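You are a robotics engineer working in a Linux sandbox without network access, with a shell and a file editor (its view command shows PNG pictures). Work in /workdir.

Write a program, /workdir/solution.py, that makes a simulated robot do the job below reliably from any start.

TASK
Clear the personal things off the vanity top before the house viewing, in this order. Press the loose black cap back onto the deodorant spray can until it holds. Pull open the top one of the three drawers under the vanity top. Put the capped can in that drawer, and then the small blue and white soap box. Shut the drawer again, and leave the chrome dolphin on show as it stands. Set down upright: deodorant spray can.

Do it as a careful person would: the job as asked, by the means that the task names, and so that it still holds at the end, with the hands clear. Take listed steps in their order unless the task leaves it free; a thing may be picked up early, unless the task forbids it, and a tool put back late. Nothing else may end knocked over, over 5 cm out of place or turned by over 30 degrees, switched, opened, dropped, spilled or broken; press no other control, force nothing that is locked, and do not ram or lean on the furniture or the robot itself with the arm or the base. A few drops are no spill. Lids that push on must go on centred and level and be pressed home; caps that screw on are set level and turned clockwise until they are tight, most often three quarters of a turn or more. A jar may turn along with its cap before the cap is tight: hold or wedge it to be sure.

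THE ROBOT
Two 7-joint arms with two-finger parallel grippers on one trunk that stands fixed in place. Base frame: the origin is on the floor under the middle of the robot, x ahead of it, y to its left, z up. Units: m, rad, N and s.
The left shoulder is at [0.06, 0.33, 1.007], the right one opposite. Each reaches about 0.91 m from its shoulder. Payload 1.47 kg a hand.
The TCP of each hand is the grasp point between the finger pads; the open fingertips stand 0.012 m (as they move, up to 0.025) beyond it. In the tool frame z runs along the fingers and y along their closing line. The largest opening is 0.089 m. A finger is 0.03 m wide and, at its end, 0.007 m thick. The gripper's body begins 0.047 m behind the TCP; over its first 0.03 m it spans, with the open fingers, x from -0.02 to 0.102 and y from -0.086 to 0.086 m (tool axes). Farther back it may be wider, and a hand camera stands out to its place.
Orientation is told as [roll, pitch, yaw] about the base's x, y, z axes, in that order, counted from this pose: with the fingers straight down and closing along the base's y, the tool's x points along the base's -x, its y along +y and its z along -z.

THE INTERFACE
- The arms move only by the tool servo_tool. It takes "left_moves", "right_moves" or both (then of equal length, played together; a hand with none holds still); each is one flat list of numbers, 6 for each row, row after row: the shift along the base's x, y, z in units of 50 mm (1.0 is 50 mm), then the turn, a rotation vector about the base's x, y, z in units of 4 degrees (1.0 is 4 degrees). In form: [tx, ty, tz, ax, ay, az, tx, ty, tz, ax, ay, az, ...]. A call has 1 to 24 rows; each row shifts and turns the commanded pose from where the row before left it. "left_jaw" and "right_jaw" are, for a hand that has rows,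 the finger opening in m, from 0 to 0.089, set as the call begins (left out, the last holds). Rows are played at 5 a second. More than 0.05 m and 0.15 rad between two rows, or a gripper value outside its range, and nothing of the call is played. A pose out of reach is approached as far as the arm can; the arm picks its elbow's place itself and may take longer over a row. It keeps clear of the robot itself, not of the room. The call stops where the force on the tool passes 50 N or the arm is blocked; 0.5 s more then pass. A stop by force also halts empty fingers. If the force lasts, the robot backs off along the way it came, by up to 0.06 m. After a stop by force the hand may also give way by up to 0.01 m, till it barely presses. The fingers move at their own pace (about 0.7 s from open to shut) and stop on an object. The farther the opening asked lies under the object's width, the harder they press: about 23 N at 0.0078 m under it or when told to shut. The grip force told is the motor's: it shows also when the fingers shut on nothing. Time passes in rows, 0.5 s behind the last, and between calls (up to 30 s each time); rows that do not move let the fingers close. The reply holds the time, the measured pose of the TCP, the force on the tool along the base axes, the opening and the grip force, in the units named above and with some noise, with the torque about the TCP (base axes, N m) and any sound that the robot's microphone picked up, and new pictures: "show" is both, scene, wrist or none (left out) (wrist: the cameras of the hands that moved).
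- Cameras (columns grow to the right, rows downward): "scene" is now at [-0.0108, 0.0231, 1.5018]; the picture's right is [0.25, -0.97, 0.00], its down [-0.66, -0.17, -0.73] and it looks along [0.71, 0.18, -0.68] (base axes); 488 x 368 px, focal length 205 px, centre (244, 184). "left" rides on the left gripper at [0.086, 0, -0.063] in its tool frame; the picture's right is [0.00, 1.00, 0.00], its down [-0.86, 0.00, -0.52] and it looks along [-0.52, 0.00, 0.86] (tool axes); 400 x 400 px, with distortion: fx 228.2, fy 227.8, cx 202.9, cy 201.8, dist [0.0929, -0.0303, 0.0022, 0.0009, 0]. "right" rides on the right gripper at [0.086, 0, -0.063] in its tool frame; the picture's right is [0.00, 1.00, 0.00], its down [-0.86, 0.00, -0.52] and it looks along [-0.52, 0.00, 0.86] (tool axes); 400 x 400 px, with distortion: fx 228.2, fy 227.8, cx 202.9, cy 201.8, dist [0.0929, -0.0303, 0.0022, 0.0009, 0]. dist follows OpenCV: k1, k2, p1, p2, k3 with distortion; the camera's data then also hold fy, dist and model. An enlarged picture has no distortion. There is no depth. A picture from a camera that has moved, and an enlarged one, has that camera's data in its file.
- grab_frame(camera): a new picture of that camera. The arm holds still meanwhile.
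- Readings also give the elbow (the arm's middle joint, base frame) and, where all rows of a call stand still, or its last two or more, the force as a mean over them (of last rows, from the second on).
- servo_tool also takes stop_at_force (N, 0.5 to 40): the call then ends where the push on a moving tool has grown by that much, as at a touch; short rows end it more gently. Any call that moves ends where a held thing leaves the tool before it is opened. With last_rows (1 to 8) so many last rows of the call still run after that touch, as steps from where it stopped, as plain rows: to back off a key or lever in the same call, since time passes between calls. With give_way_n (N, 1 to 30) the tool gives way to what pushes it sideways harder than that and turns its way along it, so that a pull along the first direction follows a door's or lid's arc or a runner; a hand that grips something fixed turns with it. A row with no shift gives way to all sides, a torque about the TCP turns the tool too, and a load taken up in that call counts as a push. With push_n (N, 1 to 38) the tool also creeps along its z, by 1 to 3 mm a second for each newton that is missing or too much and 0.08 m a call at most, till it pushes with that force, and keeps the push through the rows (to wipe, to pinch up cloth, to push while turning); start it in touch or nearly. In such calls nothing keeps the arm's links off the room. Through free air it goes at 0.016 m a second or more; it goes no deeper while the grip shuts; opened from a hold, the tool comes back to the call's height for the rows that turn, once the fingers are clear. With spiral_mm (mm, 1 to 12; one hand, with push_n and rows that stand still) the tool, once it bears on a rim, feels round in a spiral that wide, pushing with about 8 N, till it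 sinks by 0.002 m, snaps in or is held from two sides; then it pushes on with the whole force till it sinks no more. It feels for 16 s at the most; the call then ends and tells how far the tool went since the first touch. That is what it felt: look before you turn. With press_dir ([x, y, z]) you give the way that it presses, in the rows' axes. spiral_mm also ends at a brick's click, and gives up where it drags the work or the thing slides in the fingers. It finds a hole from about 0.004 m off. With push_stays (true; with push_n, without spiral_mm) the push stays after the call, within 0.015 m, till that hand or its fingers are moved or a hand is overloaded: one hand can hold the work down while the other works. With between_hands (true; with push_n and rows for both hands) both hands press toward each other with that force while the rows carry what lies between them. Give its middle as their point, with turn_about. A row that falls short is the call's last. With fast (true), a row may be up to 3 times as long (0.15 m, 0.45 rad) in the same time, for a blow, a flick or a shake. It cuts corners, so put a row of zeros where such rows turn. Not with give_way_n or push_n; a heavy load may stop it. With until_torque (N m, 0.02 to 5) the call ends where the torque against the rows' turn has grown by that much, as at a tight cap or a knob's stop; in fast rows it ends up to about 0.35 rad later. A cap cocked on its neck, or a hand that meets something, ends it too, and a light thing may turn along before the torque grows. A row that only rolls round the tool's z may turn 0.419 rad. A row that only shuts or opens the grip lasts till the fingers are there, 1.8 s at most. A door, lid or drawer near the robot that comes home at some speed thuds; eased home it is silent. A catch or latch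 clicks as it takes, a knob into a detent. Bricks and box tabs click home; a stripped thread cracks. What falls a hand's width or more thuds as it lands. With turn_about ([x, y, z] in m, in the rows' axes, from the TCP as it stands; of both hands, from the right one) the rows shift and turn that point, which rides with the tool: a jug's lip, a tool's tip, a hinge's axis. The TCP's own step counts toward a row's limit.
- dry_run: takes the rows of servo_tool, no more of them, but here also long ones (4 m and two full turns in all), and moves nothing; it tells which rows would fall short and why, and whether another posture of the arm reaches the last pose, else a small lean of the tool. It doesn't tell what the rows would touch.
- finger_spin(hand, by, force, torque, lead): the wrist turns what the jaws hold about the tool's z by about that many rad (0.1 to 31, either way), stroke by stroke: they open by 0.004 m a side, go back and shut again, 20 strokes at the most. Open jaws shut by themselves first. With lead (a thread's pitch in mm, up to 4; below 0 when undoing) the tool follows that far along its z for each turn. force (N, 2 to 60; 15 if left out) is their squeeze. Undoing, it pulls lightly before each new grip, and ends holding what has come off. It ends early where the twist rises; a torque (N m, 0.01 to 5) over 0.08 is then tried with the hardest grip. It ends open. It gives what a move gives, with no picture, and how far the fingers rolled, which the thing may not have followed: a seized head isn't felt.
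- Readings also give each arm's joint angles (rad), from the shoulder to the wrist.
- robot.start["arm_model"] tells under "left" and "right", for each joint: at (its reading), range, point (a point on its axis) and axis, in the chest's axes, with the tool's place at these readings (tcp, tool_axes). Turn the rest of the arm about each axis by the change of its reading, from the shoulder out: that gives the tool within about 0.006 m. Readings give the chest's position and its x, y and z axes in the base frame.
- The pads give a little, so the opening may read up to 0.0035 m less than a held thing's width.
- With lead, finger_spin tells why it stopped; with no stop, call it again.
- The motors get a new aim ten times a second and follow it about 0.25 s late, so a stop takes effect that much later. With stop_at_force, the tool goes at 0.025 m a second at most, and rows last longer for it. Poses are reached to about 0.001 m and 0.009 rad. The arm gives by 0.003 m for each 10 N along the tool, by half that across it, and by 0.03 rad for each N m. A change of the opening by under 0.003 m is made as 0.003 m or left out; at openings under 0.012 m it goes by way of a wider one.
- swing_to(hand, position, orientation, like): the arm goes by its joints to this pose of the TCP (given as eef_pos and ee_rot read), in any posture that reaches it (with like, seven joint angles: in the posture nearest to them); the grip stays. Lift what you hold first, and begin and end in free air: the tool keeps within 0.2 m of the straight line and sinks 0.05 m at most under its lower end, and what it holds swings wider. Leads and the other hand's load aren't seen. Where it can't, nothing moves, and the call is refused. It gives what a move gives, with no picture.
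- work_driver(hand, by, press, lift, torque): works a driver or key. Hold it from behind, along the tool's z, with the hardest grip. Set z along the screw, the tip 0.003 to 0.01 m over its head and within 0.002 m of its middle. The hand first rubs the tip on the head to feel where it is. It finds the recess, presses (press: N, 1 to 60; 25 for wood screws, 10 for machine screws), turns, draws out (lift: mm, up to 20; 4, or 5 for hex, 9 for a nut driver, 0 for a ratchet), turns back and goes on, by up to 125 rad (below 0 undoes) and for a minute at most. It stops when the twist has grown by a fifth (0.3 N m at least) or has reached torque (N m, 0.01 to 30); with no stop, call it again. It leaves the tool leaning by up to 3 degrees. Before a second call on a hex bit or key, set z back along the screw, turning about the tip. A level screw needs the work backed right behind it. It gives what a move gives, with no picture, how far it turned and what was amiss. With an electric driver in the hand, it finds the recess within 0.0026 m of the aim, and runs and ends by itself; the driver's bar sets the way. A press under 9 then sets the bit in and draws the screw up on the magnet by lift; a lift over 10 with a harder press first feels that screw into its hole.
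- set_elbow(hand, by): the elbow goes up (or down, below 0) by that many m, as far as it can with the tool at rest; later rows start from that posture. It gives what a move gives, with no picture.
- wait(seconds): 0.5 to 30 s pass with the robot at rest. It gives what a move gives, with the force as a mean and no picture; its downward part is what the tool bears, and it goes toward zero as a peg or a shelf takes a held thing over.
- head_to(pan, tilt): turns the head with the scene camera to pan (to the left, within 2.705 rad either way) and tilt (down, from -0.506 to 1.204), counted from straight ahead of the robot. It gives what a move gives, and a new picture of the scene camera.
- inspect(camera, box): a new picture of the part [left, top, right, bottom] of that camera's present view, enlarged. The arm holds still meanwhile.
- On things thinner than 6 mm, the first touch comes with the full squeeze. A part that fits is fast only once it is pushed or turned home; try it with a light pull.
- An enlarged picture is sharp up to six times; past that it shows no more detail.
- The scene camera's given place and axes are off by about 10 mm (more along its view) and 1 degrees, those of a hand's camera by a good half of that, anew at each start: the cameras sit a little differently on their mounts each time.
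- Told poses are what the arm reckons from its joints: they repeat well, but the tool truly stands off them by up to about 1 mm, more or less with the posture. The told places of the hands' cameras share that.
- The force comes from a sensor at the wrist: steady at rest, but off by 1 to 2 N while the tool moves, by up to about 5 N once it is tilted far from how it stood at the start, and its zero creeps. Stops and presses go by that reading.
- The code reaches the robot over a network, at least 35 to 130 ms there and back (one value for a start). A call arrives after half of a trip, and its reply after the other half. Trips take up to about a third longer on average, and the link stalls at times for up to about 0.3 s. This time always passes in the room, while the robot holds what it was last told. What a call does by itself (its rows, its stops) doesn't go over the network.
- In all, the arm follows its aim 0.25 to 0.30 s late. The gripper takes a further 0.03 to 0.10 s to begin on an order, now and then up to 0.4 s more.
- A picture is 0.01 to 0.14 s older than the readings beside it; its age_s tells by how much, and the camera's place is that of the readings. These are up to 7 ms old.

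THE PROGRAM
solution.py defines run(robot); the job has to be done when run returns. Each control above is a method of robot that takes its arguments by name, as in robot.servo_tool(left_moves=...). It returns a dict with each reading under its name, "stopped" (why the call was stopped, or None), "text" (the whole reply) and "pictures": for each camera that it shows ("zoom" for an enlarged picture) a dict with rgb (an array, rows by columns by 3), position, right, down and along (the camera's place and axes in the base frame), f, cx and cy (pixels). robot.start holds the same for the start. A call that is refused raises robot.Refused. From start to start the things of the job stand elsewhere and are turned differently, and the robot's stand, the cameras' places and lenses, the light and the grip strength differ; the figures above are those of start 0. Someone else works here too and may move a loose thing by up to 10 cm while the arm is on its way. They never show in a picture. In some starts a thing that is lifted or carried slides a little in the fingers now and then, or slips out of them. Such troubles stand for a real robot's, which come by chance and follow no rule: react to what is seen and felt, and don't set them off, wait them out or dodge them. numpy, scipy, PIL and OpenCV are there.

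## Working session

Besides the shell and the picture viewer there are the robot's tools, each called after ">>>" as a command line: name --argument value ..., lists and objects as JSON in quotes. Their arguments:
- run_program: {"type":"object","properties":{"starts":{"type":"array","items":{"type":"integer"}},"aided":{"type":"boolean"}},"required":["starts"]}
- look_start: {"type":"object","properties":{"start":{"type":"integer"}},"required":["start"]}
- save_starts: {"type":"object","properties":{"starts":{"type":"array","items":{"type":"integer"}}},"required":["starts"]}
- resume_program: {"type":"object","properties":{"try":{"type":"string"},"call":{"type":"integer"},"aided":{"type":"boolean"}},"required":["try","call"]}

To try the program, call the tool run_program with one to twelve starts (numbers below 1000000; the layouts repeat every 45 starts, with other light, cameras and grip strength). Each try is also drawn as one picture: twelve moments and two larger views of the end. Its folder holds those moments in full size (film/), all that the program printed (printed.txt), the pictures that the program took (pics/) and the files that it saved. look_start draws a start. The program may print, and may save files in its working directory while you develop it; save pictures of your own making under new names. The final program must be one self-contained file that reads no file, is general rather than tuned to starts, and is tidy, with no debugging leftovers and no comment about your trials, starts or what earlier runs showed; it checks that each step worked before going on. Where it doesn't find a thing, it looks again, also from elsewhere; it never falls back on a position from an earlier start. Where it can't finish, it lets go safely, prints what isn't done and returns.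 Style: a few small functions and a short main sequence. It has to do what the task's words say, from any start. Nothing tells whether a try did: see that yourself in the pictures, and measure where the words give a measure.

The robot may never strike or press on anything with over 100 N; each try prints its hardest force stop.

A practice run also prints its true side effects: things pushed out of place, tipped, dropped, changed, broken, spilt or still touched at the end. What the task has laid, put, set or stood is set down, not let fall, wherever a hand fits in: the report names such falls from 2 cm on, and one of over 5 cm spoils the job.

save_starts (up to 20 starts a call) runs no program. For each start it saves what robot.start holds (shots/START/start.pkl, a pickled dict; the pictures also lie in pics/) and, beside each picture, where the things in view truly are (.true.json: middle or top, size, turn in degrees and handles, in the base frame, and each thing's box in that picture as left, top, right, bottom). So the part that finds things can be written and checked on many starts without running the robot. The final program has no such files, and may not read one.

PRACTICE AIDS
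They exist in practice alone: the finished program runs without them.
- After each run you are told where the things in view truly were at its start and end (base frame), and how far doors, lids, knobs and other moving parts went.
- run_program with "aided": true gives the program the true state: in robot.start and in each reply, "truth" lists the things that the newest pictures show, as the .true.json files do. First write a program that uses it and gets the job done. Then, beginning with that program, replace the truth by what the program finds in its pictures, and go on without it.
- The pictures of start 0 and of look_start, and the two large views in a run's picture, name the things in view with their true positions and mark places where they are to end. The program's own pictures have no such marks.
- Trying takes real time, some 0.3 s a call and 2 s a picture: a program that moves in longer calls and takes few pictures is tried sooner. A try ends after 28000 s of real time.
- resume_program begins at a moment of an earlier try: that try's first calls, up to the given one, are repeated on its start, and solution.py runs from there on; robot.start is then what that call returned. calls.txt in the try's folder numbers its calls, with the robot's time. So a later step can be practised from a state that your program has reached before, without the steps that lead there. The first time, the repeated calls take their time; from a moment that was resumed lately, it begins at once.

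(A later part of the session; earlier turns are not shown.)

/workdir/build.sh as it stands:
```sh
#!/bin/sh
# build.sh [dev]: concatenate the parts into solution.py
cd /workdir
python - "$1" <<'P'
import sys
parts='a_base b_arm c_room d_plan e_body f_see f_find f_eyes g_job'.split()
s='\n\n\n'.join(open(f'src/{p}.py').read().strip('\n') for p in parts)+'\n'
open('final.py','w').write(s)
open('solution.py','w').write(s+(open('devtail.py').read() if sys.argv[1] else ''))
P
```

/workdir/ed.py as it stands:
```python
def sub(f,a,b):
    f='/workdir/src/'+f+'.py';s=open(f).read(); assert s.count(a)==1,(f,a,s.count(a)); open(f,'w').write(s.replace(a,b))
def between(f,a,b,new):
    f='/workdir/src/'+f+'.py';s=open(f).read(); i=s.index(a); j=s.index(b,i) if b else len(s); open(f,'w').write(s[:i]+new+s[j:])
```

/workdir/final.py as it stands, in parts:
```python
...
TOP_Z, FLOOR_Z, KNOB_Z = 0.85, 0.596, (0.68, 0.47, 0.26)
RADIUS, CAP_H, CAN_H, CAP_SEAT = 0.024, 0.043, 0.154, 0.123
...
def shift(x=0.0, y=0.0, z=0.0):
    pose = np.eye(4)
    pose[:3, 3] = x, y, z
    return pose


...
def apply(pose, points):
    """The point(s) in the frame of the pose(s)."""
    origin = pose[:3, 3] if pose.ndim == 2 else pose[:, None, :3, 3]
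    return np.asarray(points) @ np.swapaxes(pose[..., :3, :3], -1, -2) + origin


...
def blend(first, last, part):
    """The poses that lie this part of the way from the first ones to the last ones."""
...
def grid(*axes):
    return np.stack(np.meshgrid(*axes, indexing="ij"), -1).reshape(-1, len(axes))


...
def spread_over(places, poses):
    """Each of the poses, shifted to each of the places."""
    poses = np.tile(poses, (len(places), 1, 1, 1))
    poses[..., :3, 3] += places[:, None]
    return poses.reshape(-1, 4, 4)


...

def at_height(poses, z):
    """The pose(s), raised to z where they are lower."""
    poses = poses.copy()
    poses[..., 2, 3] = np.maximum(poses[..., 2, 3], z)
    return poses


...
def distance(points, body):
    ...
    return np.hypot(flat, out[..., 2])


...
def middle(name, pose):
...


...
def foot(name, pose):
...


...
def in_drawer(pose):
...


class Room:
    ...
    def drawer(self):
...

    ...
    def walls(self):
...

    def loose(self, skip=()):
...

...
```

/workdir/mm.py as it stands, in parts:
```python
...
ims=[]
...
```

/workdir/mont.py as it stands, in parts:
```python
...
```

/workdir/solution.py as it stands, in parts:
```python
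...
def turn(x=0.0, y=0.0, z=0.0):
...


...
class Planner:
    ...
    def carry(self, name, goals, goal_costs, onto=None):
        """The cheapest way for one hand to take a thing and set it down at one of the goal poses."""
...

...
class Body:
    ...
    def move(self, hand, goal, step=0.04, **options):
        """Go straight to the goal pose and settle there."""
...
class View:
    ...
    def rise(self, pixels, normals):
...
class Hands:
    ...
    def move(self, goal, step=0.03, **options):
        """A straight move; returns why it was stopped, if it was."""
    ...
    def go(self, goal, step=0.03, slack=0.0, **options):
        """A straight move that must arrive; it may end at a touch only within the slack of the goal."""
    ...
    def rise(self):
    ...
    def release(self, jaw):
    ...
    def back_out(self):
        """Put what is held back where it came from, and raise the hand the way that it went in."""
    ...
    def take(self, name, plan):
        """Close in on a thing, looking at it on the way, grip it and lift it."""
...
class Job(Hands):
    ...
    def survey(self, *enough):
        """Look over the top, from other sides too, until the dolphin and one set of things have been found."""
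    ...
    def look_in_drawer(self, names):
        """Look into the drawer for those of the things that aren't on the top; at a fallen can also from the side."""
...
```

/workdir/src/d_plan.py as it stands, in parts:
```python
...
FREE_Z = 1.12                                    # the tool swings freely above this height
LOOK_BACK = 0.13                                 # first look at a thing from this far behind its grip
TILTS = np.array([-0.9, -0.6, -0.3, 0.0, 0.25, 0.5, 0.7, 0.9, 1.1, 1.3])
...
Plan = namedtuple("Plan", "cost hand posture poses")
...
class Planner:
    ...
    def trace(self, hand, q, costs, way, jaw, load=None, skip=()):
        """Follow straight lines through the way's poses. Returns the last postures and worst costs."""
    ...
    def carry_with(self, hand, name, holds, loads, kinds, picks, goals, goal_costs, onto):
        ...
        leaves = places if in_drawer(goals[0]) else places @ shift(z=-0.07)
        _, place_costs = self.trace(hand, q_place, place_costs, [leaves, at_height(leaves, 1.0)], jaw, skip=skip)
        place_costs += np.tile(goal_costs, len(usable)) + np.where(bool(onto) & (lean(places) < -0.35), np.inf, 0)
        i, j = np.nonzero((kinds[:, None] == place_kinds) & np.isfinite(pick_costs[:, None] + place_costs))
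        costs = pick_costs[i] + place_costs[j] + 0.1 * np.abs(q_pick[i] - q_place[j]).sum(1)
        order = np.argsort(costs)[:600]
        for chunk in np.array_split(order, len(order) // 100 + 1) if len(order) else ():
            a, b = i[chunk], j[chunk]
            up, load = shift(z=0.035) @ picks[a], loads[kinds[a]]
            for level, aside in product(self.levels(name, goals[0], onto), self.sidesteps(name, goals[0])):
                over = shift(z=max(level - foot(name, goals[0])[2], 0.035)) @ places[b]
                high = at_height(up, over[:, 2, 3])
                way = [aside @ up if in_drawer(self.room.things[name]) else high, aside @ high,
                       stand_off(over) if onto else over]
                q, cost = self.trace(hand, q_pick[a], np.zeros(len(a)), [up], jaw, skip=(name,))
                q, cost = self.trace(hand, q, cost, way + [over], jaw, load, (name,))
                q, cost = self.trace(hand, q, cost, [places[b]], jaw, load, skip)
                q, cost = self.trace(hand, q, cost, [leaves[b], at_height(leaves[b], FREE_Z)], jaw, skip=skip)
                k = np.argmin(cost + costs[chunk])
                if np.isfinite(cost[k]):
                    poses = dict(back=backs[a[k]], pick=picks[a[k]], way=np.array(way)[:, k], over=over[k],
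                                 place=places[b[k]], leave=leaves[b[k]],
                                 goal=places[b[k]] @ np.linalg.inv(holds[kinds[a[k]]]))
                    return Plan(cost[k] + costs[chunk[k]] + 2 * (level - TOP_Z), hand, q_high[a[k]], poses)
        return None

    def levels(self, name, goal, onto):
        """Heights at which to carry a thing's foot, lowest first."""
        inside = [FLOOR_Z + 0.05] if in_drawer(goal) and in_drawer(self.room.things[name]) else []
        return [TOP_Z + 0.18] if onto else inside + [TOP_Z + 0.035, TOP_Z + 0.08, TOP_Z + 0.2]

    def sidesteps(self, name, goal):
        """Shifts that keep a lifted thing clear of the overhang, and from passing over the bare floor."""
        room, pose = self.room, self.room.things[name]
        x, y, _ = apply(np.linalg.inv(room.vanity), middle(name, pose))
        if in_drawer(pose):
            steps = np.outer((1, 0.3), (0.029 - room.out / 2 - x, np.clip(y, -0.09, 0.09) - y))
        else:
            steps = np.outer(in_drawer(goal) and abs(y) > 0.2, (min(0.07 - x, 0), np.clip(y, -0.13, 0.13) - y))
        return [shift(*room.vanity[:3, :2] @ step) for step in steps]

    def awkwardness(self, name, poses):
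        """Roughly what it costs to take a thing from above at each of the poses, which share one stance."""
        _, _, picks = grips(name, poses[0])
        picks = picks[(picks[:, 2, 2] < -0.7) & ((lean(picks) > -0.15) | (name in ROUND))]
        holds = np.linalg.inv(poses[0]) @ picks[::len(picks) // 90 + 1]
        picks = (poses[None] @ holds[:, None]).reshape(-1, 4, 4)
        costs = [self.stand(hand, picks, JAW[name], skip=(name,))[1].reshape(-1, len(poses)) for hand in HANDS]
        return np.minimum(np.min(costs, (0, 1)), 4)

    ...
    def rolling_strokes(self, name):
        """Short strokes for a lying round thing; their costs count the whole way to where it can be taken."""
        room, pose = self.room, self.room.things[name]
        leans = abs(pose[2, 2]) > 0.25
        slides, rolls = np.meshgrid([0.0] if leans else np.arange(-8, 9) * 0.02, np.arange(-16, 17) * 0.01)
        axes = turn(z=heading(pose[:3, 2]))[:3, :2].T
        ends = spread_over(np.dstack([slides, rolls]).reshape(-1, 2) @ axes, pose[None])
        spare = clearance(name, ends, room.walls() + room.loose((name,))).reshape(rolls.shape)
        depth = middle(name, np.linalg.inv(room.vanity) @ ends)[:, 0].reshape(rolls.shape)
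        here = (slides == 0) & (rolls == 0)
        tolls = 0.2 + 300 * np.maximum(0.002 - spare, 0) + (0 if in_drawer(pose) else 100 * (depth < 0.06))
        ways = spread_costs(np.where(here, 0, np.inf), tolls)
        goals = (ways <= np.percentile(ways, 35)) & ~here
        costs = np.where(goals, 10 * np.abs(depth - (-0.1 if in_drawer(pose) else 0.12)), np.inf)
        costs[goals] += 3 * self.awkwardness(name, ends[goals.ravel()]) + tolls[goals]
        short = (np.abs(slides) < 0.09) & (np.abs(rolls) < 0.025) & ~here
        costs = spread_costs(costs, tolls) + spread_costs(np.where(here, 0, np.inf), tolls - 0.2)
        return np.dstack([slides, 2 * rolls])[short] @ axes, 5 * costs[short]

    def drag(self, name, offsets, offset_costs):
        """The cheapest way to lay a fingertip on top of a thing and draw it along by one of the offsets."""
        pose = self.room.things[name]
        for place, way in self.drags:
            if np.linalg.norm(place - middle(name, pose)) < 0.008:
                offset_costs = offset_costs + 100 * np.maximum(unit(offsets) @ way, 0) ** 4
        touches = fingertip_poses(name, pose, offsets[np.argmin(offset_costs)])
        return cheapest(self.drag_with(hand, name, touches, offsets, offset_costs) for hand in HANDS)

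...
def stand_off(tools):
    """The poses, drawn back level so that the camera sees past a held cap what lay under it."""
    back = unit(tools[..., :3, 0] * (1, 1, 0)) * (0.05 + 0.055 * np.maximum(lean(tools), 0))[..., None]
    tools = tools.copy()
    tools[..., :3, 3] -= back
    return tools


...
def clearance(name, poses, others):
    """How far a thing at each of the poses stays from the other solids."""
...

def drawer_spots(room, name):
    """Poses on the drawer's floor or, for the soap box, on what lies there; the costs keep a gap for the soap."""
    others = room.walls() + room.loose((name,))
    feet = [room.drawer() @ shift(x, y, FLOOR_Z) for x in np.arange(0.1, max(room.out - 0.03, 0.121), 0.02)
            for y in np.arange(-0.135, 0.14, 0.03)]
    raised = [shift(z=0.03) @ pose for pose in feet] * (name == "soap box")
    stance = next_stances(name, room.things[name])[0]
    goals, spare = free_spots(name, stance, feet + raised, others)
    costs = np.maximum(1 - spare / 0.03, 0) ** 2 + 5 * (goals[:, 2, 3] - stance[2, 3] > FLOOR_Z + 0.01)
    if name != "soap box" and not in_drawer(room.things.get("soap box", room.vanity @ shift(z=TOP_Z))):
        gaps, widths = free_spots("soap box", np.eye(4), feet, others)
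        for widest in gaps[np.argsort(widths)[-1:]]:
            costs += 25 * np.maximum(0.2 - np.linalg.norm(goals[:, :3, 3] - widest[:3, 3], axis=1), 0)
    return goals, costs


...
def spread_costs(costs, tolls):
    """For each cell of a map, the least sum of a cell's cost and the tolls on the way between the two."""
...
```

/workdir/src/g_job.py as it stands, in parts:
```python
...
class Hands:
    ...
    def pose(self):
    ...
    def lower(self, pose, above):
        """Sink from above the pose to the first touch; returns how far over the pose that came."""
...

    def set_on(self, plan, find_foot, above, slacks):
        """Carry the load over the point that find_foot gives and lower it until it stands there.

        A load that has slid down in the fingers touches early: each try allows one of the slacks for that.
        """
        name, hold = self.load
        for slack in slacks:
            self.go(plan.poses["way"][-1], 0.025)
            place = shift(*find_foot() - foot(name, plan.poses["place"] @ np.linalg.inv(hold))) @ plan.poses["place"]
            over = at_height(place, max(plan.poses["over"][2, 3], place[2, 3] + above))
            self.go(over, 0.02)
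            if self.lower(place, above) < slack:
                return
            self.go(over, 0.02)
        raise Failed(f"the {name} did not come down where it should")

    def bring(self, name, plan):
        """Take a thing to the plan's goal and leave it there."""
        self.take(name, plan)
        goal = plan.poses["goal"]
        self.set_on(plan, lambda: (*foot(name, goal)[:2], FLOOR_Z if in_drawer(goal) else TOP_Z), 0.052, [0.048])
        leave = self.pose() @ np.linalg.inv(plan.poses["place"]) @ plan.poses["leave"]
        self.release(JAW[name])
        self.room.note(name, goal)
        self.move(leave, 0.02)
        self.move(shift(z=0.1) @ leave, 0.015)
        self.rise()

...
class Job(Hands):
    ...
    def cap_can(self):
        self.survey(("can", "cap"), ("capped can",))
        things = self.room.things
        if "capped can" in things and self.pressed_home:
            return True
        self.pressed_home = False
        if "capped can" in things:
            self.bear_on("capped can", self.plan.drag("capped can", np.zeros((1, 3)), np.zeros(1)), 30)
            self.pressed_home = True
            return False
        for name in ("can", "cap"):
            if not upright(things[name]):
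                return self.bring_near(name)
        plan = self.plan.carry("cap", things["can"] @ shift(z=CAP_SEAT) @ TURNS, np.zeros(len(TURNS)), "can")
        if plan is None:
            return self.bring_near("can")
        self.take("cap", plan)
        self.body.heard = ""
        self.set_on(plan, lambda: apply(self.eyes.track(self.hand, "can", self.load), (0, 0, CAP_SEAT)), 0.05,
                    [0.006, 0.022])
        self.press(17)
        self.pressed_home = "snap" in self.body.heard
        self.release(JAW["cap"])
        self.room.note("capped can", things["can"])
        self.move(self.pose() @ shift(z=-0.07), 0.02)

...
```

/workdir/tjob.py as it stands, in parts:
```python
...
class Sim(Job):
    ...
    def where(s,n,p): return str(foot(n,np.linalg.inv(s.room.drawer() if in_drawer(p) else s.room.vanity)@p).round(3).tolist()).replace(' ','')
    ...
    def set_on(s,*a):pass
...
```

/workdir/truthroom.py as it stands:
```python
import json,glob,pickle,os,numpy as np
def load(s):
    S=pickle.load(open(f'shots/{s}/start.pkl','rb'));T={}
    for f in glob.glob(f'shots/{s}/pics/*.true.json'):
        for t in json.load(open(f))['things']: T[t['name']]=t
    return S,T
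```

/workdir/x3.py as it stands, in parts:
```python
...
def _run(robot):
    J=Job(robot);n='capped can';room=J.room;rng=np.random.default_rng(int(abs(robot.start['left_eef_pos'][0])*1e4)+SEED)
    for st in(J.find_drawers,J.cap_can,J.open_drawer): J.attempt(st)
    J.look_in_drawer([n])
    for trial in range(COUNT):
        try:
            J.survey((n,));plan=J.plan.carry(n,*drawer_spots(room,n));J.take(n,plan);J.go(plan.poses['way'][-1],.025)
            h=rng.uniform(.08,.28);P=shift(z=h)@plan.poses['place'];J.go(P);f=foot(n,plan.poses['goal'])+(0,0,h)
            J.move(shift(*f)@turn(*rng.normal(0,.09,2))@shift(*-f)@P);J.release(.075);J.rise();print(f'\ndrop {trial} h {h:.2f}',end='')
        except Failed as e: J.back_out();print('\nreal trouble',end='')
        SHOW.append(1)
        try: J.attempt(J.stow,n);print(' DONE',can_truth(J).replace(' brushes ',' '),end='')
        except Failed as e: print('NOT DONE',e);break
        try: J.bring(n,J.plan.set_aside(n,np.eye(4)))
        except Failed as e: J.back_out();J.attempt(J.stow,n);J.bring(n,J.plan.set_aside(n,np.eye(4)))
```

View /workdir/v/a.png

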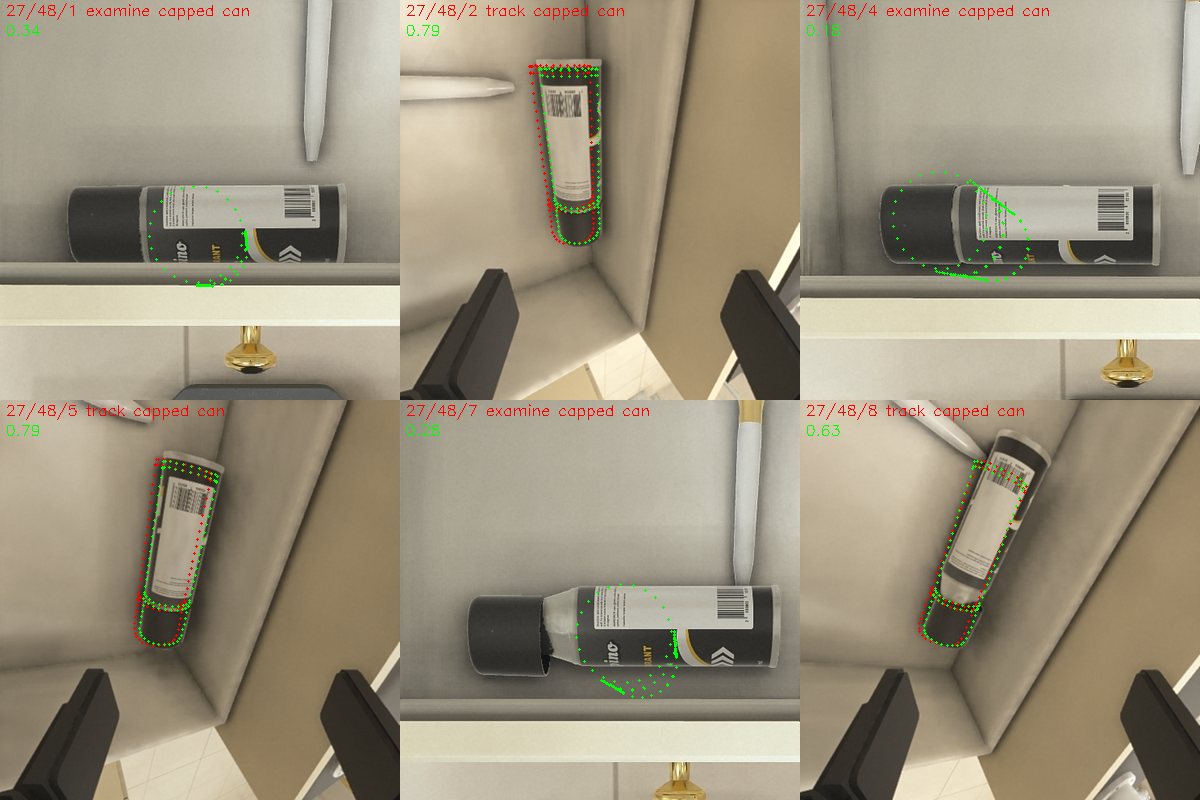

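```bash
cd /workdir && export OMP_NUM_THREADS=1 OPENBLAS_NUM_THREADS=1 && python - <<'E'
from ed import *
between('d_plan','''            up, load = shift(z=0.035) @ picks[a], loads[kinds[a]]''','''    def awkwardness''','''            up, load = shift(z=0.035) @ picks[a], loads[kinds[a]]
            for level, way, over in self.ways(name, up, places[b], goals[b % len(goals)], onto):
                q, cost = self.trace(hand, q_pick[a], np.zeros(len(a)), [up], jaw, skip=(name,))
                q, cost = self.trace(hand, q, cost, way + [over], jaw, load, (name,))
                q, cost = self.trace(hand, q, cost, [places[b]], jaw, load, skip)
                q, cost = self.trace(hand, q, cost, [leaves[b], at_height(leaves[b], FREE_Z)], jaw, skip=skip)
                k = np.argmin(cost + costs[chunk])
                if np.isfinite(cost[k]):
                    poses = dict(back=backs[a[k]], pick=picks[a[k]], way=np.array(way)[:, k], over=over[k],
                                 place=places[b[k]], leave=leaves[b[k]], goal=goals[b[k] % len(goals)])
                    return Plan(cost[k] + costs[chunk[k]] + 2 * (level - TOP_Z), hand, q_high[a[k]], poses)
        return None

    def ways(self, name, ups, places, goals, onto):
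        """Ways from the lifted tools to above their places, best first.

        A load keeps low, clear of the overhang and off the bare floor, and goes down where the drawer is emptiest.
        """
        room, source, stowing = self.room, in_drawer(self.room.things[name]), in_drawer(goals[0])
        x, y, _ = apply(np.linalg.inv(room.vanity), middle(name, room.things[name]))
        entry = emptiest(room, name)
        if source:
            steps = [(np.multiply(part, (0.029 - room.out / 2 - x, np.clip(y, -0.09, 0.09) - y)), False) for part in (1, 0.3)]
        elif stowing:
            gate = apply(np.linalg.inv(room.vanity), entry)[1]
            steps = [((min(0.08 - x, 0), gate - y), True), ((min(0.07 - x, 0), np.clip(y, -0.13, 0.13) - y), False)]
        else:
            steps = [((0, 0), False)]
        levels = [FLOOR_Z - TOP_Z + 0.05] * (source and stowing) + ([0.18] if onto else [0.035, 0.08, 0.2])
        for level, (step, by_entry) in product(TOP_Z + np.array(levels), steps):
            over = shift(z=max(level - foot(name, goals[0])[2], 0.035)) @ places
            aside, high = shift(*room.vanity[:3, :2] @ step), at_height(ups, over[:, 2, 3])
            way = [aside @ ups if source else high, aside @ high, stand_off(over) if onto else over]
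            if by_entry:
                inward, over = (entry - middle(name, goals)) * (1, 1, 0), shift(z=HOVER) @ places
                way[-1:] = shifted(way[-1], inward), shifted(over, inward)
            yield level, way, over

''')
sub('d_plan','''    tools = tools.copy()
    tools[..., :3, 3] -= back
    return tools
''','''    return shifted(tools, -back)
''')
sub('a_base','''def at_height(''','''def shifted(poses, offsets):
    poses = poses.copy()
    poses[..., :3, 3] += offsets
    return poses


def at_height(''')
sub('d_plan','''def drawer_spots(room, name):''','''def emptiest(room, name):
    """The point over the drawer's open floor that is farthest from its walls, the overhang and other things."""
    points = grid(np.arange(0.08, 0.25, 0.005), np.arange(-0.15, 0.15, 0.005), [FLOOR_Z + 0.01])
    gaps = [distance(apply(room.drawer(), points), body) for body in room.walls() + room.loose((name,))]
    gaps = np.maximum(gaps + [room.out - points[:, 0]], 0.001)
    return apply(room.drawer(), points[np.argmin((gaps ** -4).sum(0))])


def drawer_spots(room, name):''')
sub('d_plan','''LOOK_BACK = 0.13 ''','''HOVER = 0.052                                    # a load feels its way down from this far over its place
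LOOK_BACK = 0.13 ''')
sub('g_job','''TOP_Z), 0.052, [0.048])''','''TOP_Z), [0.048])''')
sub('g_job','''(0, 0, CAP_SEAT)), 0.05,
                    [0.006, 0.022])''','''(0, 0, CAP_SEAT)), [0.006, 0.022])''')
sub('g_job','def set_on(self, plan, find_foot, above, slacks):','def set_on(self, plan, find_foot, slacks):')
sub('g_job','place[2, 3] + above))','place[2, 3] + HOVER))')
sub('g_job','if self.lower(place, above) < slack:','if self.lower(place, HOVER) < slack:')
between('d_plan','''        ends = spread_over(np.dstack([slides, rolls])''','''    def drag(self''','''        ends = spread_over(np.dstack([slides, rolls]).reshape(-1, 2) @ axes, pose[None])
        depth = middle(name, np.linalg.inv(room.vanity) @ ends)[:, 0].reshape(rolls.shape)

        def scrapes(poses):
            spare = np.minimum(clearance(name, poses, room.walls()), clearance(name, poses, room.loose((name,))) - 0.006)
            return 300 * np.maximum(0.002 - spare, 0).reshape(rolls.shape)

        here = (slides == 0) & (rolls == 0)
        tolls = 0.2 + scrapes(ends) + (0 if in_drawer(pose) else 100 * (depth < 0.06))
        ways = spread_costs(np.where(here, 0, np.inf), tolls)
        goals = (ways <= np.percentile(ways, 35)) & ~here
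        costs = np.where(goals, 10 * np.abs(depth - (-0.1 if in_drawer(pose) else 0.12)), np.inf)
        costs[goals] += 3 * self.awkwardness(name, ends[goals.ravel()]) + tolls[goals]
        on_the_way = np.mean([scrapes(blend(ends, pose, part)) for part in (0, 0.25, 0.5, 0.75)], 0)
        costs = spread_costs(costs, tolls) + on_the_way * np.maximum(np.abs(slides) / 0.02, np.abs(rolls) / 0.01)
        short = (np.abs(slides) < 0.09) & (np.abs(rolls) < 0.025) & ~here
        return np.dstack([slides, rolls * np.where(slides, 1.2, 2)])[short] @ axes, 5 * costs[short]

''')
E
grep -n "sidesteps\|levels(" src/*.py *.py | grep -v "^final\|^solution"; cat tjob.py; cat tly.py
```

```text
import sys,time,types
from dev import *
from truthroom import *
def desc(p,k='pick'):
    if p is None: return 'NONE'
    return f"{p.hand[0]} c{p.cost:.1f} t{lean(p.poses[k]):+.1f}"
def brush(x,y,a=0): return [solid(shift(x,y)@turn(z=a),((u,v),(-w,w),(FLOOR_Z,FLOOR_Z+min(1.2*w,.025)))) for u,v,w in((-.09,-.03,.011),(-.03,.03,.014),(.03,.09,.022))]
class Sim(Job):
    def __init__(s,k):
        S,T=load(k);room=s.room=Room();d=T['vanity top drawer'];s.out=f'{k:2d}'
        room.vanity=shift(*d['handles'][0][:2])@turn(z=heading(-np.array(d['axis'])))
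        room.things['cap']=room.vanity@shift(.148,-.21,TOP_Z)
        room.things['can']=shift(*T['deodorant can']['centre'][:2],TOP_Z)
        room.things['soap box']=shift(*T['soap box']['centre'][:2],TOP_Z)@turn(z=np.radians(T['soap box']['yaw']))
        D=json.load(open('dolphins.json')) if os.path.exists('dolphins.json') else {}
        room.things['dolphin']=room.vanity@shift(*D.get(str(k),(.243,-.45)),TOP_Z)
        room.brushes=brush(.204,-.042)+brush(.293,-.126)
        s.body=types.SimpleNamespace(arms={h:Arm(S,h) for h in HANDS},robot=types.SimpleNamespace(Refused=KeyError),heard='');s.plan=Planner(s.body.arms,room)
        s.eyes=types.SimpleNamespace(examine=lambda *a:0,measure_drawer=lambda *a:0);s.hand='right';s.pose=lambda:np.eye(4)
    def survey(s,*a):pass
    look_closer=look_in_drawer=look_at_drawers=rise=back_out=arrive=release=move=survey
    def where(s,n,p): return str(foot(n,np.linalg.inv(s.room.drawer() if in_drawer(p) else s.room.vanity)@p).round(3).tolist()).replace(' ','')
    def take(s,n,p):
        if not p: s.out+=' | take NONE';raise Failed('x')
        s.out+=f' | {n} '+desc(p)
    def set_on(s,*a):pass
    def press(s,*a): s.body.heard='snap'
    def bring(s,n,p):
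        s.take(n,p);s.room.things[n]=g=p.poses['goal'];s.out+=f"{lean(p.poses['place']):+.1f} {'IN' if in_drawer(g) else 'top'}{'-lying' if lying(g) else ''}"+s.where(n,g)
    def bear_on(s,n,p,f):
        if not p: s.out+=' | drag NONE';raise Failed('x')
        pose=s.room.things[n];o=(p.poses['end']-p.poses['touch'])[:3,3]
        if rolling(n,pose): a=unit(pose[:3,2]*(1,1,0));o=o-(o-o@a*a)/2
        s.room.things[n]=shift(*o)@pose;s.out+=' | drag '+desc(p,'touch')+s.where(n,pose)+'>'+s.where(n,s.room.things[n])
    def slide_drawer(s,tr):
        room=s.room;p=s.plan.slide(tr)
        if not p: s.out+=' slide NONE';raise Failed('x')
        room.slide_to(room.out-room.pulled(p.poses['end'],p.poses['grip']));s.out+=f" {p.hand[0]}{'K' if p.poses['grip'][2,3]<.7 else 'R'}{room.out:.2f}"
    def do(s,*steps):
        for st in steps:
            for _ in range(8):
                try:
                    if getattr(s,st[0])(*st[1:]): break
                except Failed as e: s.out+=' FAIL '+str(e);return False
            else: s.out+=' LOOP';return False
        return True
ALL=[('cap_can',),('open_drawer',),('stow','capped can'),('stow','capped can','soap box'),('shut_drawer',)]
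if __name__=='__main__':
  for k in [int(a) for a in sys.argv[1:]] or range(45):
    t=time.time();s=Sim(k);s.do(*ALL);print(s.out,f'{time.time()-t:.0f}s',flush=True)
from tjob import *
# true-ish brushes (drawer frame): segments with radius
def sample_pose(rng,room,n='capped can'):
    obs=[solid(room.drawer(),r) for r in DRAWER[1:4]]+[solid(room.drawer(),((.385,.4),(-.2,.2),(.5,.7)))]+room.loose((n,))
    def gapof(p): return min(distance(apply(p,grid([0],[0],np.linspace(.02,.146,12))),b).min() for b in obs)-.023
    while 1:
        a=rng.uniform(0,6.283);f=np.array([rng.uniform(.1,.25),rng.uniform(-.14,.1)])
        c=f+rng.uniform(.03,.11)*np.array([np.cos(a),np.sin(a)])
        p=room.drawer()@shift(*c,FLOOR_Z)@turn(z=a)@resting(n,turn(y=np.pi/2))
        if abs(c[1])>.16 or c[0]<.07 or gapof(p)<0: continue
        if rng.random()<.7:
            d=rng.choice([-1,1])*p[:3,1]*.002
            while gapof(shift(*d)@p)>0: p=shift(*d)@p
        return p
if __name__=='__main__':
  for k in map(int,sys.argv[1:]):
    rng=np.random.default_rng(k);n='capped can'
    for j in range(10):
        s=Sim(k);room=s.room;del room.things['cap'],room.things['can'];room.slide_to(room.travel())
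        room.things[n]=p=sample_pose(rng,room);V=np.linalg.inv(room.drawer())@p;t=time.time()
        s.do(('stow',n))
        print(j,middle(n,V)[:2].round(3),round(np.degrees(heading(V[:3,2]))),s.out,f'{time.time()-t:.0f}s',flush=True)
```

```bash
cd /workdir && export OMP_NUM_THREADS=1 OPENBLAS_NUM_THREADS=1 && python - <<'E'
from ed import *
between('d_plan','''        if source:
            steps =''','''        levels = [''','''        inside, gate = np.clip(y, -0.11, 0.11), apply(np.linalg.inv(room.vanity), entry)[1]
        if source:
            steps = [((part * (0.029 - room.out / 2 - x), part * (inside - y)), False) for part in (1, 0.3)]
        elif stowing:
            steps = [((min(0.08 - x, 0), side - y), side == gate) for side in (gate, inside)]
        else:
            steps = [((0, 0), False)]
''')
sub('d_plan','''    def ways(self, name, ups''','''    def ways(self, name, ups''')
E
sed -i "s/s.out+=f' | {n} '+desc(p)/s.out+=f' | {n} '+desc(p)+' E'*(len(p.poses['way'])>3)+f\" L{foot(n,p.poses['way'][1]@np.linalg.inv(p.poses['place'])@p.poses['goal'])[2]-TOP_Z:.2f} \"/" tjob.py
(python tjob.py $(seq 0 2 44) > p0.txt 2>&1 &  python tjob.py $(seq 1 2 43) > p1.txt 2>&1; wait); sort -n p0.txt p1.txt | sed 's/capped can/CC/g; s/soap box/SB/g; s/,0.596\]/]/g; s/,0.85\]/]/g' | cut -c1-260
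```

```text
 0 | cap r c1.0 t+0.9 L0.18  rK0.28 | CC r c2.3 t+0.7 E L0.03 +0.7 IN[0.12,-0.105] | drag l c0.6 t+0.8[0.219,0.076]>[0.06,0.18] | SB l c1.3 t-0.0 E L0.04 -0.0 IN[0.18,0.075] rK0.00 20s
 1 | can l c1.6 t+0.5 L0.04 +0.5 top[0.06,0.18] | cap r c1.4 t+0.9 L0.18  rK0.28 | CC l c2.0 t+0.5 E L0.03 +0.5 IN[0.12,-0.105] | SB l c1.4 t+0.5 E L0.03 +0.5 IN[0.16,0.075] rK0.00 21s
 2 | cap r c1.0 t+0.9 L0.18  lK0.24 lR0.28 | CC r c2.0 t+0.5 E L0.03 +0.5 IN[0.12,-0.105] | drag l c0.6 t+0.8[0.293,0.01]>[0.06,0.18] | SB l c1.3 t-0.0 E L0.04 -0.0 IN[0.2,0.075] lR0.12 rK0.00 30s
 3 | cap r c0.7 t+0.2 L0.18  lK0.24 lR0.28 | CC r c2.0 t+0.5 E L0.03 +0.5 IN[0.12,-0.105] | drag l c0.6 t+1.1[0.325,0.02]>[0.06,-0.3] | SB r c1.3 t+0.2 E L0.03 +0.2 IN[0.16,0.075] lR0.12 rK0.00 33s
 4 | cap l c0.8 t+0.7 L0.18  rK0.18 lR0.28 | CC l c2.3 t+0.5 E L0.03 +0.5 IN[0.12,-0.105] | SB r c1.3 t+0.2 E L0.04 +0.2 IN[0.18,0.075] lR0.12 rK0.00 24s
 5 | cap r c1.1 t-0.3 L0.18  rK0.18 lR0.28 | CC l c2.0 t+0.5 E L0.03 +0.5 IN[0.12,-0.105] | SB l c1.3 t-0.0 E L0.04 -0.0 IN[0.18,0.075] lR0.12 rK0.00 28s
 6 | cap l c0.9 t+0.9 L0.18  lK0.24 lR0.28 | CC l c2.1 t+0.7 E L0.03 +0.7 IN[0.12,-0.105] | SB l c1.6 t+0.2 E L0.03 +0.2 IN[0.18,0.045] lR0.12 rK0.00 20s
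 7 | cap l c1.0 t+0.9 L0.18  lK0.24 lR0.28 | CC l c2.1 t+0.7 E L0.03 +0.7 IN[0.12,-0.105] | SB r c3.6 t+0.7 E L0.04 +0.7 IN[0.2,0.045] lR0.12 rK0.00 13s
 8 | cap l c1.3 t+1.1 L0.18  lK0.28 | CC r c2.6 t+0.9 E L0.03 +0.9 IN[0.14,-0.105] | SB l c1.5 t+0.2 E L0.04 +0.2 IN[0.16,0.075] lK0.00 12s
 9 | cap r c0.8 t+0.2 L0.18  rK0.18 lR0.28 | CC r c2.0 t+0.5 E L0.03 +0.5 IN[0.12,-0.105] | SB l c1.5 t+0.2 E L0.03 +0.2 IN[0.18,0.045] lR0.12 rK0.00 27s
10 | cap l c0.9 t+0.7 L0.18  rK0.18 lR0.28 | CC l c2.2 t+0.7 E L0.03 +0.7 IN[0.12,-0.105] | SB r c1.3 t+0.2 E L0.04 +0.2 IN[0.18,0.075] lR0.12 rK0.00 31s
11 | cap r c0.8 t+0.5 L0.18  lK0.24 lR0.28 | CC r c2.2 t+0.5 E L0.04 +0.5 IN[0.12,-0.105] | drag r c0.6 t+1.1[0.24,0.032]>[0.06,0.18] | SB l c1.3 t-0.0 E L0.04 -0.0 IN[0.18,0.075] lR0.12 rK0.00 28s
12 | cap l c0.8 t+0.7 L0.18  rK0.18 lR0.28 | CC l c2.2 t+0.7 E L0.03 +0.7 IN[0.12,-0.105] | SB l c1.6 t+0.5 E L0.04 +0.5 IN[0.18,0.075] lR0.12 rK0.00 15s
13 | cap r c1.1 t+1.1 L0.18  lK0.28 | CC l c2.0 t+0.5 E L0.03 +0.5 IN[0.12,-0.105] | SB l c1.3 t-0.0 E L0.04 -0.0 IN[0.16,0.075] lK0.00 25s
14 | cap r c0.9 t+0.2 L0.18  rK0.20 | CC r c3.5 t+1.1 E L0.03 +1.1 IN[0.14,-0.105] | SB r c1.6 t+0.2 L0.03 +0.2 top[0.06,0.06] | SB r c7.5 t-0.0 E L0.07 -0.0 IN[0.14,0.075,0.626] lK-0.00 21s
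15 | cap r c0.7 t+0.2 L0.18  rK0.18 lR0.28 | CC r c2.0 t+0.5 E L0.03 +0.5 IN[0.12,-0.105] | SB l c1.9 t+0.5 E L0.04 +0.5 IN[0.18,0.075] lR0.12 rK0.00 22s
16 | cap l c0.9 t+0.9 L0.18  lK0.24 lR0.28 | CC l c2.4 t+0.7 E L0.03 +0.7 IN[0.12,-0.105] | SB l c1.4 t+0.5 E L0.04 +0.5 IN[0.16,0.075] lR0.12 rK0.00 12s
17 | cap r c0.9 t+0.2 L0.18  rK0.18 lR0.28 | CC r c2.0 t+0.5 E L0.03 +0.5 IN[0.12,-0.105] | SB l c1.8 t+0.9 L0.04 +0.9 top[0.06,-0.3] | SB r c1.4 t+0.2 E L0.04 +0.2 IN[0.16,0.075] lR0.12 rK0.00 36s
18 | cap r c0.9 t+0.7 L0.18  lK0.24 lR0.28 | CC r c2.1 t+0.5 E L0.03 +0.5 IN[0.12,-0.105] | SB l c1.5 t+0.5 E L0.03 +0.5 IN[0.18,0.075] lR0.12 rK0.00 15s
19 | cap r c0.7 t+0.2 L0.18  rK0.18 lR0.28 | CC l c2.1 t+0.5 E L0.03 +0.5 IN[0.12,-0.105] | SB l c1.3 t-0.0 E L0.04 -0.0 IN[0.18,0.075] lR0.12 rK0.00 34s
20 | cap l c1.0 t+0.7 L0.18  rK0.18 rR0.28 | CC l c2.0 t+0.5 E L0.04 +0.5 IN[0.12,-0.105] | SB r c1.3 t-0.0 E L0.04 -0.0 IN[0.18,0.075] lR0.12 rK0.00 30s
21 | cap r c0.7 t+0.2 L0.18  lK0.24 lR0.28 | CC l c2.0 t+0.5 E L0.03 +0.5 IN[0.12,-0.105] | SB l c1.9 t+0.5 E L0.04 +0.5 IN[0.16,0.075] lR0.12 rK0.00 21s
22 | cap r c1.4 t+1.1 L0.18  rK0.18 lR0.28 | CC r c3.0 t+0.9 E L0.04 +0.9 IN[0.16,-0.105] | drag r c0.6 t+1.1[0.354,0.035]>[0.06,0.18] | SB l c1.3 t-0.0 E L0.03 -0.0 IN[0.2,0.075] lR0.12 rK0.00 26s
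23 | cap l c0.9 t+0.9 L0.18  lK0.24 lR0.28 | CC l c2.2 t+0.7 E L0.03 +0.7 IN[0.12,-0.105] | SB l c1.4 t+0.5 E L0.04 +0.5 IN[0.16,0.075] lR0.12 rK0.00 15s
24 | cap l c1.3 t+0.9 L0.18  rK0.18 lR0.28 | CC r c2.1 t+0.5 E L0.03 +0.5 IN[0.12,-0.105] | SB r c1.4 t+0.2 E L0.04 +0.2 IN[0.18,0.075] lR0.12 rK0.00 27s
25 | cap r c0.7 t+0.2 L0.18  lK0.24 lR0.28 | CC l c2.0 t+0.5 E L0.03 +0.5 IN[0.12,-0.105] | drag l c0.6 t+1.0[0.306,0.059]>[0.06,-0.3] | SB r c1.3 t-0.0 L0.04 -0.0 IN[0.16,0.075] lR0.12 rK0.00 35s
26 | cap r c0.8 t+0.5 L0.18  lK0.24 lR0.28 | CC l c2.0 t+0.5 E L0.03 +0.5 IN[0.12,-0.105] | drag l c0.6 t+0.8[0.306,0.113]>[0.06,0.18] | SB l c1.3 t-0.0 E L0.04 -0.0 IN[0.18,0.075] lR0.12 rK0.00 33s
27 | cap r c0.8 t+0.5 L0.18  rK0.28 | CC r c2.0 t+0.7 E L0.03 +0.7 IN[0.12,-0.105] | drag l c0.6 t+0.8[0.259,0.047]>[0.06,0.18] | SB l c1.3 t-0.0 E L0.04 -0.0 IN[0.18,0.075] rK0.00 25s
28 | cap r c0.9 t+0.5 L0.18  lK0.15 | CC r c8.6 t-0.3 E L0.03 -0.3 IN[0.1,0.135] | SB r c1.7 t+0.2 L0.04 +0.2 top[0.06,0.06] | SB r c1.4 t+0.2 L0.03 +0.2 top[0.06,0.06] | SB r c1.4 t+0.2 L0.03 +0.2 top[0.06,0.06] | SB r c1.4 t+0.2 L0.03 +0.2 top[0.06,0.06] | S
29 | cap r c1.7 t+0.7 L0.18  lK0.24 lR0.28 | CC r c2.1 t+0.5 E L0.03 +0.5 IN[0.12,-0.105] | SB r c1.4 t+0.2 E L0.04 +0.2 IN[0.16,0.075] lR0.12 rK0.00 28s
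30 | cap l c0.9 t+0.9 L0.18  lK0.14 rR0.28 | CC r c2.0 t+0.5 E L0.03 +0.5 IN[0.12,-0.105] | SB r c2.7 t+0.7 E L0.04 +0.7 IN[0.2,0.045] rR0.12 rK-0.00 17s
31 | cap r c0.7 t+0.2 L0.18  rK0.18 lR0.28 | CC l c2.0 t+0.5 E L0.03 +0.5 IN[0.12,-0.105] | SB l c2.0 t+0.9 L0.04 +0.9 top[0.06,-0.3] | SB r c1.4 t+0.2 E L0.03 +0.2 IN[0.18,0.075] lR0.12 rK0.00 34s
32 | cap r c1.0 t+0.7 L0.18  rK0.18 lR0.28 | CC l c2.0 t+0.5 E L0.04 +0.5 IN[0.12,-0.105] | SB r c1.4 t+0.2 E L0.03 +0.2 IN[0.18,0.075] lR0.12 rK0.00 24s
33 | cap r c0.8 t+0.5 L0.18  lK0.24 lR0.28 | CC l c2.0 t+0.5 E L0.03 +0.5 IN[0.12,-0.105] | SB r c1.8 t+0.9 L0.04 +0.9 top[0.06,0.18] | SB l c1.3 t-0.0 E L0.03 -0.0 IN[0.18,0.075] lR0.12 rK0.00 36s
34 | cap r c0.8 t+0.5 L0.18  rK0.28 | CC r c2.2 t+0.7 E L0.03 +0.7 IN[0.12,-0.105] | SB r c3.1 t+1.1 L0.04 +1.1 top[0.06,0.18] | SB l c1.3 t-0.0 E L0.03 -0.0 IN[0.18,0.075] rK0.00 21s
35 | cap r c0.8 t+0.5 L0.18  lK0.24 lR0.28 | CC l c2.0 t+0.5 E L0.03 +0.5 IN[0.12,-0.105] | drag r c0.6 t+0.8[0.24,0.02]>[0.06,-0.3] | SB r c1.4 t+0.2 E L0.04 +0.2 IN[0.16,0.075] lR0.12 rK0.00 34s
36 | cap r c0.8 t+0.5 L0.18  lK0.24 lR0.28 | CC l c2.0 t+0.5 E L0.04 +0.5 IN[0.12,-0.105] | SB l c1.3 t-0.0 E L0.04 -0.0 IN[0.18,0.075] lR0.12 rK0.00 26s
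37 | cap r c0.8 t+0.7 L0.18  rK0.28 | CC r c2.1 t+0.7 E L0.03 +0.7 IN[0.12,-0.105] | SB r c2.3 t+1.1 L0.04 +1.1 top[0.06,0.18] | SB l c1.3 t-0.0 E L0.04 -0.0 IN[0.2,0.075] rK0.00 23s
38 | cap r c0.9 t+0.7 L0.18  lK0.24 lR0.28 | CC r c2.1 t+0.5 E L0.03 +0.5 IN[0.12,-0.105] | SB l c1.3 t-0.0 E L0.04 -0.0 IN[0.18,0.075] lR0.12 rK0.00 32s
39 | cap r c0.9 t+0.7 L0.18  rK0.18 lR0.28 | CC r c2.1 t+0.5 E L0.03 +0.5 IN[0.12,-0.105] | SB l c1.4 t-0.0 E L0.04 -0.0 IN[0.16,0.075] lR0.12 rK0.00 17s
40 | cap r c0.8 t+0.5 L0.18  rK0.28 | CC r c2.0 t+0.5 E L0.03 +0.5 IN[0.12,-0.105] | drag r c0.6 t+1.0[0.216,0.082]>[0.06,-0.3] | SB r c1.5 t+0.2 E L0.03 +0.2 IN[0.16,0.075] rK0.00 24s
41 | cap r c0.8 t+0.5 L0.18  lK0.24 lR0.28 | CC l c2.0 t+0.5 E L0.03 +0.5 IN[0.12,-0.105] | SB l c1.4 t+0.5 E L0.04 +0.5 IN[0.18,0.075] lR0.12 rK0.00 19s
42 | cap l c0.8 t+0.7 L0.18  lK0.28 | CC l c2.5 t+0.7 E L0.04 +0.7 IN[0.12,-0.105] | SB l c1.4 t+0.2 E L0.04 +0.2 IN[0.18,0.075] lK0.00 14s
43 | cap r c0.8 t+0.7 L0.18  rK0.28 | CC l c2.0 t+0.5 E L0.04 +0.5 IN[0.12,-0.105] | SB l c1.7 t+0.5 E L0.03 +0.5 IN[0.16,0.075] rK0.00 11s
44 | cap r c0.8 t+0.2 L0.18  rK0.26 | CC r c2.7 t+0.7 E L0.03 +0.7 IN[0.14,-0.105] | SB r c1.6 t-0.0 E L0.04 -0.0 IN[0.14,0.075] rK0.00 11s
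```

```bash
cd /workdir && python - <<'E'
s=open('x3.py').read()
a=s.index("            J.survey((n,));plan");b=s.index("        except Failed as e: J.back_out();print('\\nreal")
s=s[:a]+'''            J.survey((n,));plan=J.plan.carry(n,*drawer_spots(room,n));W=plan.poses['way'].copy();plan.poses['way']=W[:3];J.take(n,plan)
            u=rng.uniform(.35,1.75)
            if u>1: J.go(W[2],.025);P=blend(W[2:3],W[3],u-1)[0]
            else: P=blend(W[1:2],W[2],u)[0]
            J.go(P);f=P[:3,3]
            J.move(shift(*f)@turn(*rng.normal(0,.06,2))@shift(*-f)@P);J.release(.075);J.rise();print(f'\\ndrop {trial} u {u:.2f}',end='')
'''+s[b:]
s=s.replace("print(' DONE'","J.look_in_drawer([n]);print(' DONE'") if 0 else s
open('x3.py','w').write(s)
E
./build.sh dev; cat resume_tail.py >> solution.py; sed 's/SEED/2/; s/COUNT/6/' x3.py >> solution.py; python -c "import ast;ast.parse(open('solution.py').read())"
```

```text
(no output)
```

>>> run_program --starts '[5,21]' --aided true

```text
start 5: the program ran to its end; ended at 1368 s after 451 calls; force stops 0; side effects: deodorant tipped; deodorant was dropped, not set down; deodorant can was let fall 29 cm into its place; picture: runs/031_start5/film.png
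truly, at the start (base frame, m): deodorant can middle [0.631, -0.075, 0.927], turned -88.0 degrees; vanity top drawer middle [0.693, 0.01, 0.638], slid to 0.0 (shut 0.0, open 0.293); soap box middle [0.644, 0.142, 0.867], turned 110.0 degrees
truly, at the end (base frame, m): deodorant can middle [0.505, 0.139, 0.672], turned -116.0 degrees; vanity top drawer middle [0.42, 0.01, 0.638], slid to 0.2732 (shut 0.0, open 0.293); vanity top drawer top [0.48, 0.01, 0.596], turned -90.0 degrees; soap box middle [0.644, 0.142, 0.867], turned 110.0 degrees
truly, parts that move: vanity top drawer slides from 0 (shut) to 293 (open) mm: 0 at the start, 0 to 273.2 on the way, 273.2 at the end; vanity middle drawer slides from 0 (shut) to 293 (open) mm: 0 at the start, 0 to 0 on the way, 0 at the end

drop 0 u 0.70 294 #29 can [0.247 0.129 0.672] tilt 37 
 trouble 391.7 #43 not found: capped can
 trouble 540.6 #60 not found: capped can
 trouble 687.3 #77 not found: capped can
 trouble 820.1 #94 not found: capped can
 trouble 949.5 #111 not found: capped can
 trouble 1086.3 #128 not found: capped can
 trouble 1214.5 #144 not found: capped can
 trouble 1342.0 #161 not found: capped can
 trouble 1368.2 #161 not found: capped can
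NOT DONE not found: capped can
 t 1368.2 pics 162 real 1442

start 21: the program ran to its end; ended at 1042 s after 303 calls; force stops 0; side effects: deodorant/cap on the floor; picture: runs/031_start21/film.png
truly, at the start (base frame, m): deodorant can middle [0.629, 0.043, 0.927], turned -69.0 degrees; vanity top drawer middle [0.743, 0.06, 0.638], slid to 0.0 (shut 0.0, open 0.293); soap box middle [0.799, 0.044, 0.867], turned -60.0 degrees
truly, at the end (base frame, m): deodorant can middle [0.629, 0.043, 0.927], turned -69.0 degrees; vanity top drawer middle [0.743, 0.06, 0.638], slid to 0.0 (shut 0.0, open 0.293); soap box middle [0.799, 0.044, 0.867], turned -60.0 degrees; chrome dolphin middle [0.746, -0.32, 0.918], turned 180.0 degrees
truly, parts that move: vanity top drawer slides from 0 (shut) to 293 (open) mm: 0 at the start, 0 to 0 on the way, 0 at the end
 STOP 80.7 stopped in row 5 (right hand): the held thing left the tool; the commanded pose is now the measured one
 trouble 80.7 #12 the cap slipped out of the fingers
 trouble 171.8 #27 not found: cap
 trouble 296.3 #42 not found: cap
 trouble 425.5 #57 not found: cap
 trouble 550.8 #72 not found: cap
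 trouble 681.0 #87 not found: cap
 trouble 789.9 #102 not found: cap
 trouble 898.4 #117 not found: cap
 trouble 1015.4 #132 not found: cap
 trouble 1042.4 #132 not found: cap
Traceback (most recent call last):
  File "solution.py", line 1731, in run
    try: _run(robot)
         ~~~~^^^^^^^
  File "solution.py", line 1760, in _run
    for st in(J.find_drawers,J.cap_can,J.open_drawer): J.attempt(st)
                                                       ~~~~~~~~~^^^^
  File "solution.py", line 1666, in attempt
    raise Failed(trouble) from None
<run_path>.Failed: not found: cap
 t 1042.4 pics 133 real 1163
```

```bash
cd /workdir && export OMP_NUM_THREADS=1 OPENBLAS_NUM_THREADS=1 && sed -n 18,32p runs/031_start5/notes.txt | cut -c1-150; echo; sed -n 1,16p runs/031_start21/notes.txt | cut -c1-170; python mm.py 31 4 5 28,29,30,31 && cp v/a.png v/b.png && python mm.py 31 4 21 10,12,13,14 && python -c "
import cv2,numpy as np
cv2.imwrite('v/a.png',np.vstack([cv2.imread('v/b.png'),cv2.imread('v/a.png')]))"; python - <<'E'
import pickle
L=pickle.load(open('/workdir/runs/031_start5/log.pkl','rb'))
for i in (28,29,30,31): print(i,L[i]['name'],[(n,s) for n,s,_ in L[i].get('scores',[])])
E
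```

```text
157 out 0.1728
163 slide 0.275 ('right', 0.2, [-0.0])
177 out 0.274
194 #22 examine capped can -> capped can [ 0.1   -0.085  0.85 ] 1.0 0.82 err [-0.  1.] tilt 0
194 #23 examine soap box -> soap box [0.113 0.132 0.85 ] 1.0 0.77 err [1. 1.] tilt 0
194 #24 examine dolphin -> dolphin [ 0.24  -0.295  0.85 ] 1.0 0.69 
194 carry capped can ('left', 2.0, [0.5, 0.5])
252 #25 track capped can -> capped can [ 0.099 -0.084  0.85 ] 1.0 0.97 err [-1.  1.] tilt 0
256 #26 track capped can -> capped can [ 0.1   -0.086  0.85 ] 1.0 0.88 err [-1.  0.] tilt 0
259 #27 track capped can -> capped can [ 0.099 -0.086  0.85 ] 1.0 0.62 err [-1. -1.] tilt 0
271 heard thud
308 #33 examine soap box -> soap box [0.112 0.132 0.85 ] 1.0 0.77 err [1. 1.] tilt 0
308 #34 examine dolphin -> dolphin [ 0.241 -0.296  0.85 ] 1.0 0.7 
347 #37 examine soap box -> soap box [0.112 0.132 0.85 ] 1.0 0.77 err [-0.  1.] tilt 0
347 #38 examine dolphin -> dolphin [ 0.235 -0.293  0.85 ] 1.0 0.71 

32 #6 examine can -> can [ 0.048 -0.018  0.85 ] 1.0 0.76 err [1. 0.] tilt 0
32 #7 examine soap box -> soap box [ 0.218 -0.016  0.85 ] 1.0 0.81 err [-0.  1.] tilt 0
32 #8 examine cap -> cap [ 0.149 -0.21   0.85 ] 1.0 0.86 
32 #9 examine dolphin -> dolphin [ 0.164 -0.383  0.85 ] 1.0 0.59 
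32 carry cap ('right', 0.7, [0.25, 0.25])
67 #10 track cap -> cap [ 0.148 -0.212  0.85 ] 1.0 0.94 err [-0. -1.] tilt 0
71 #11 track cap -> cap [ 0.149 -0.212  0.85 ] 1.0 0.9 err [-0. -1.] tilt 0
74 #12 track cap -> cap [ 0.148 -0.211  0.85 ] 1.0 0.8 err [-0.  0.] tilt 0
81 STOP stopped in row 5 (right hand): the held thing left the tool; the commanded pose is now the measured one
81 heard thud, thud
81 FAILED the cap slipped out of the fingers
82 heard thud
87 #15 examine can -> can [ 0.049 -0.018  0.85 ] 1.0 0.76 err [ 1. -0.] tilt 0
87 #16 examine soap box -> soap box [ 0.218 -0.017  0.85 ] 1.0 0.81 err [0. 0.] tilt 0
87 #17 examine dolphin -> dolphin [ 0.166 -0.381  0.85 ] 1.0 0.58 
127 #20 examine can -> can [ 0.046 -0.016  0.85 ] 1.0 0.8 err [-2.  2.] tilt 0
28 survey_drawer [('capped can', 0.28), ('capped can', 0.36)]
29 survey_drawer [('capped can', 0.26), ('capped can', 0.32)]
30 survey_top []
31 survey_top [('can', 0.24), ('can', 0.22), ('capped can', 0.12), ('capped can', 0.16), ('can', 0.19), ('can', 0.46), ('capped can', 0.1), ('capped can', 0.31)]
```

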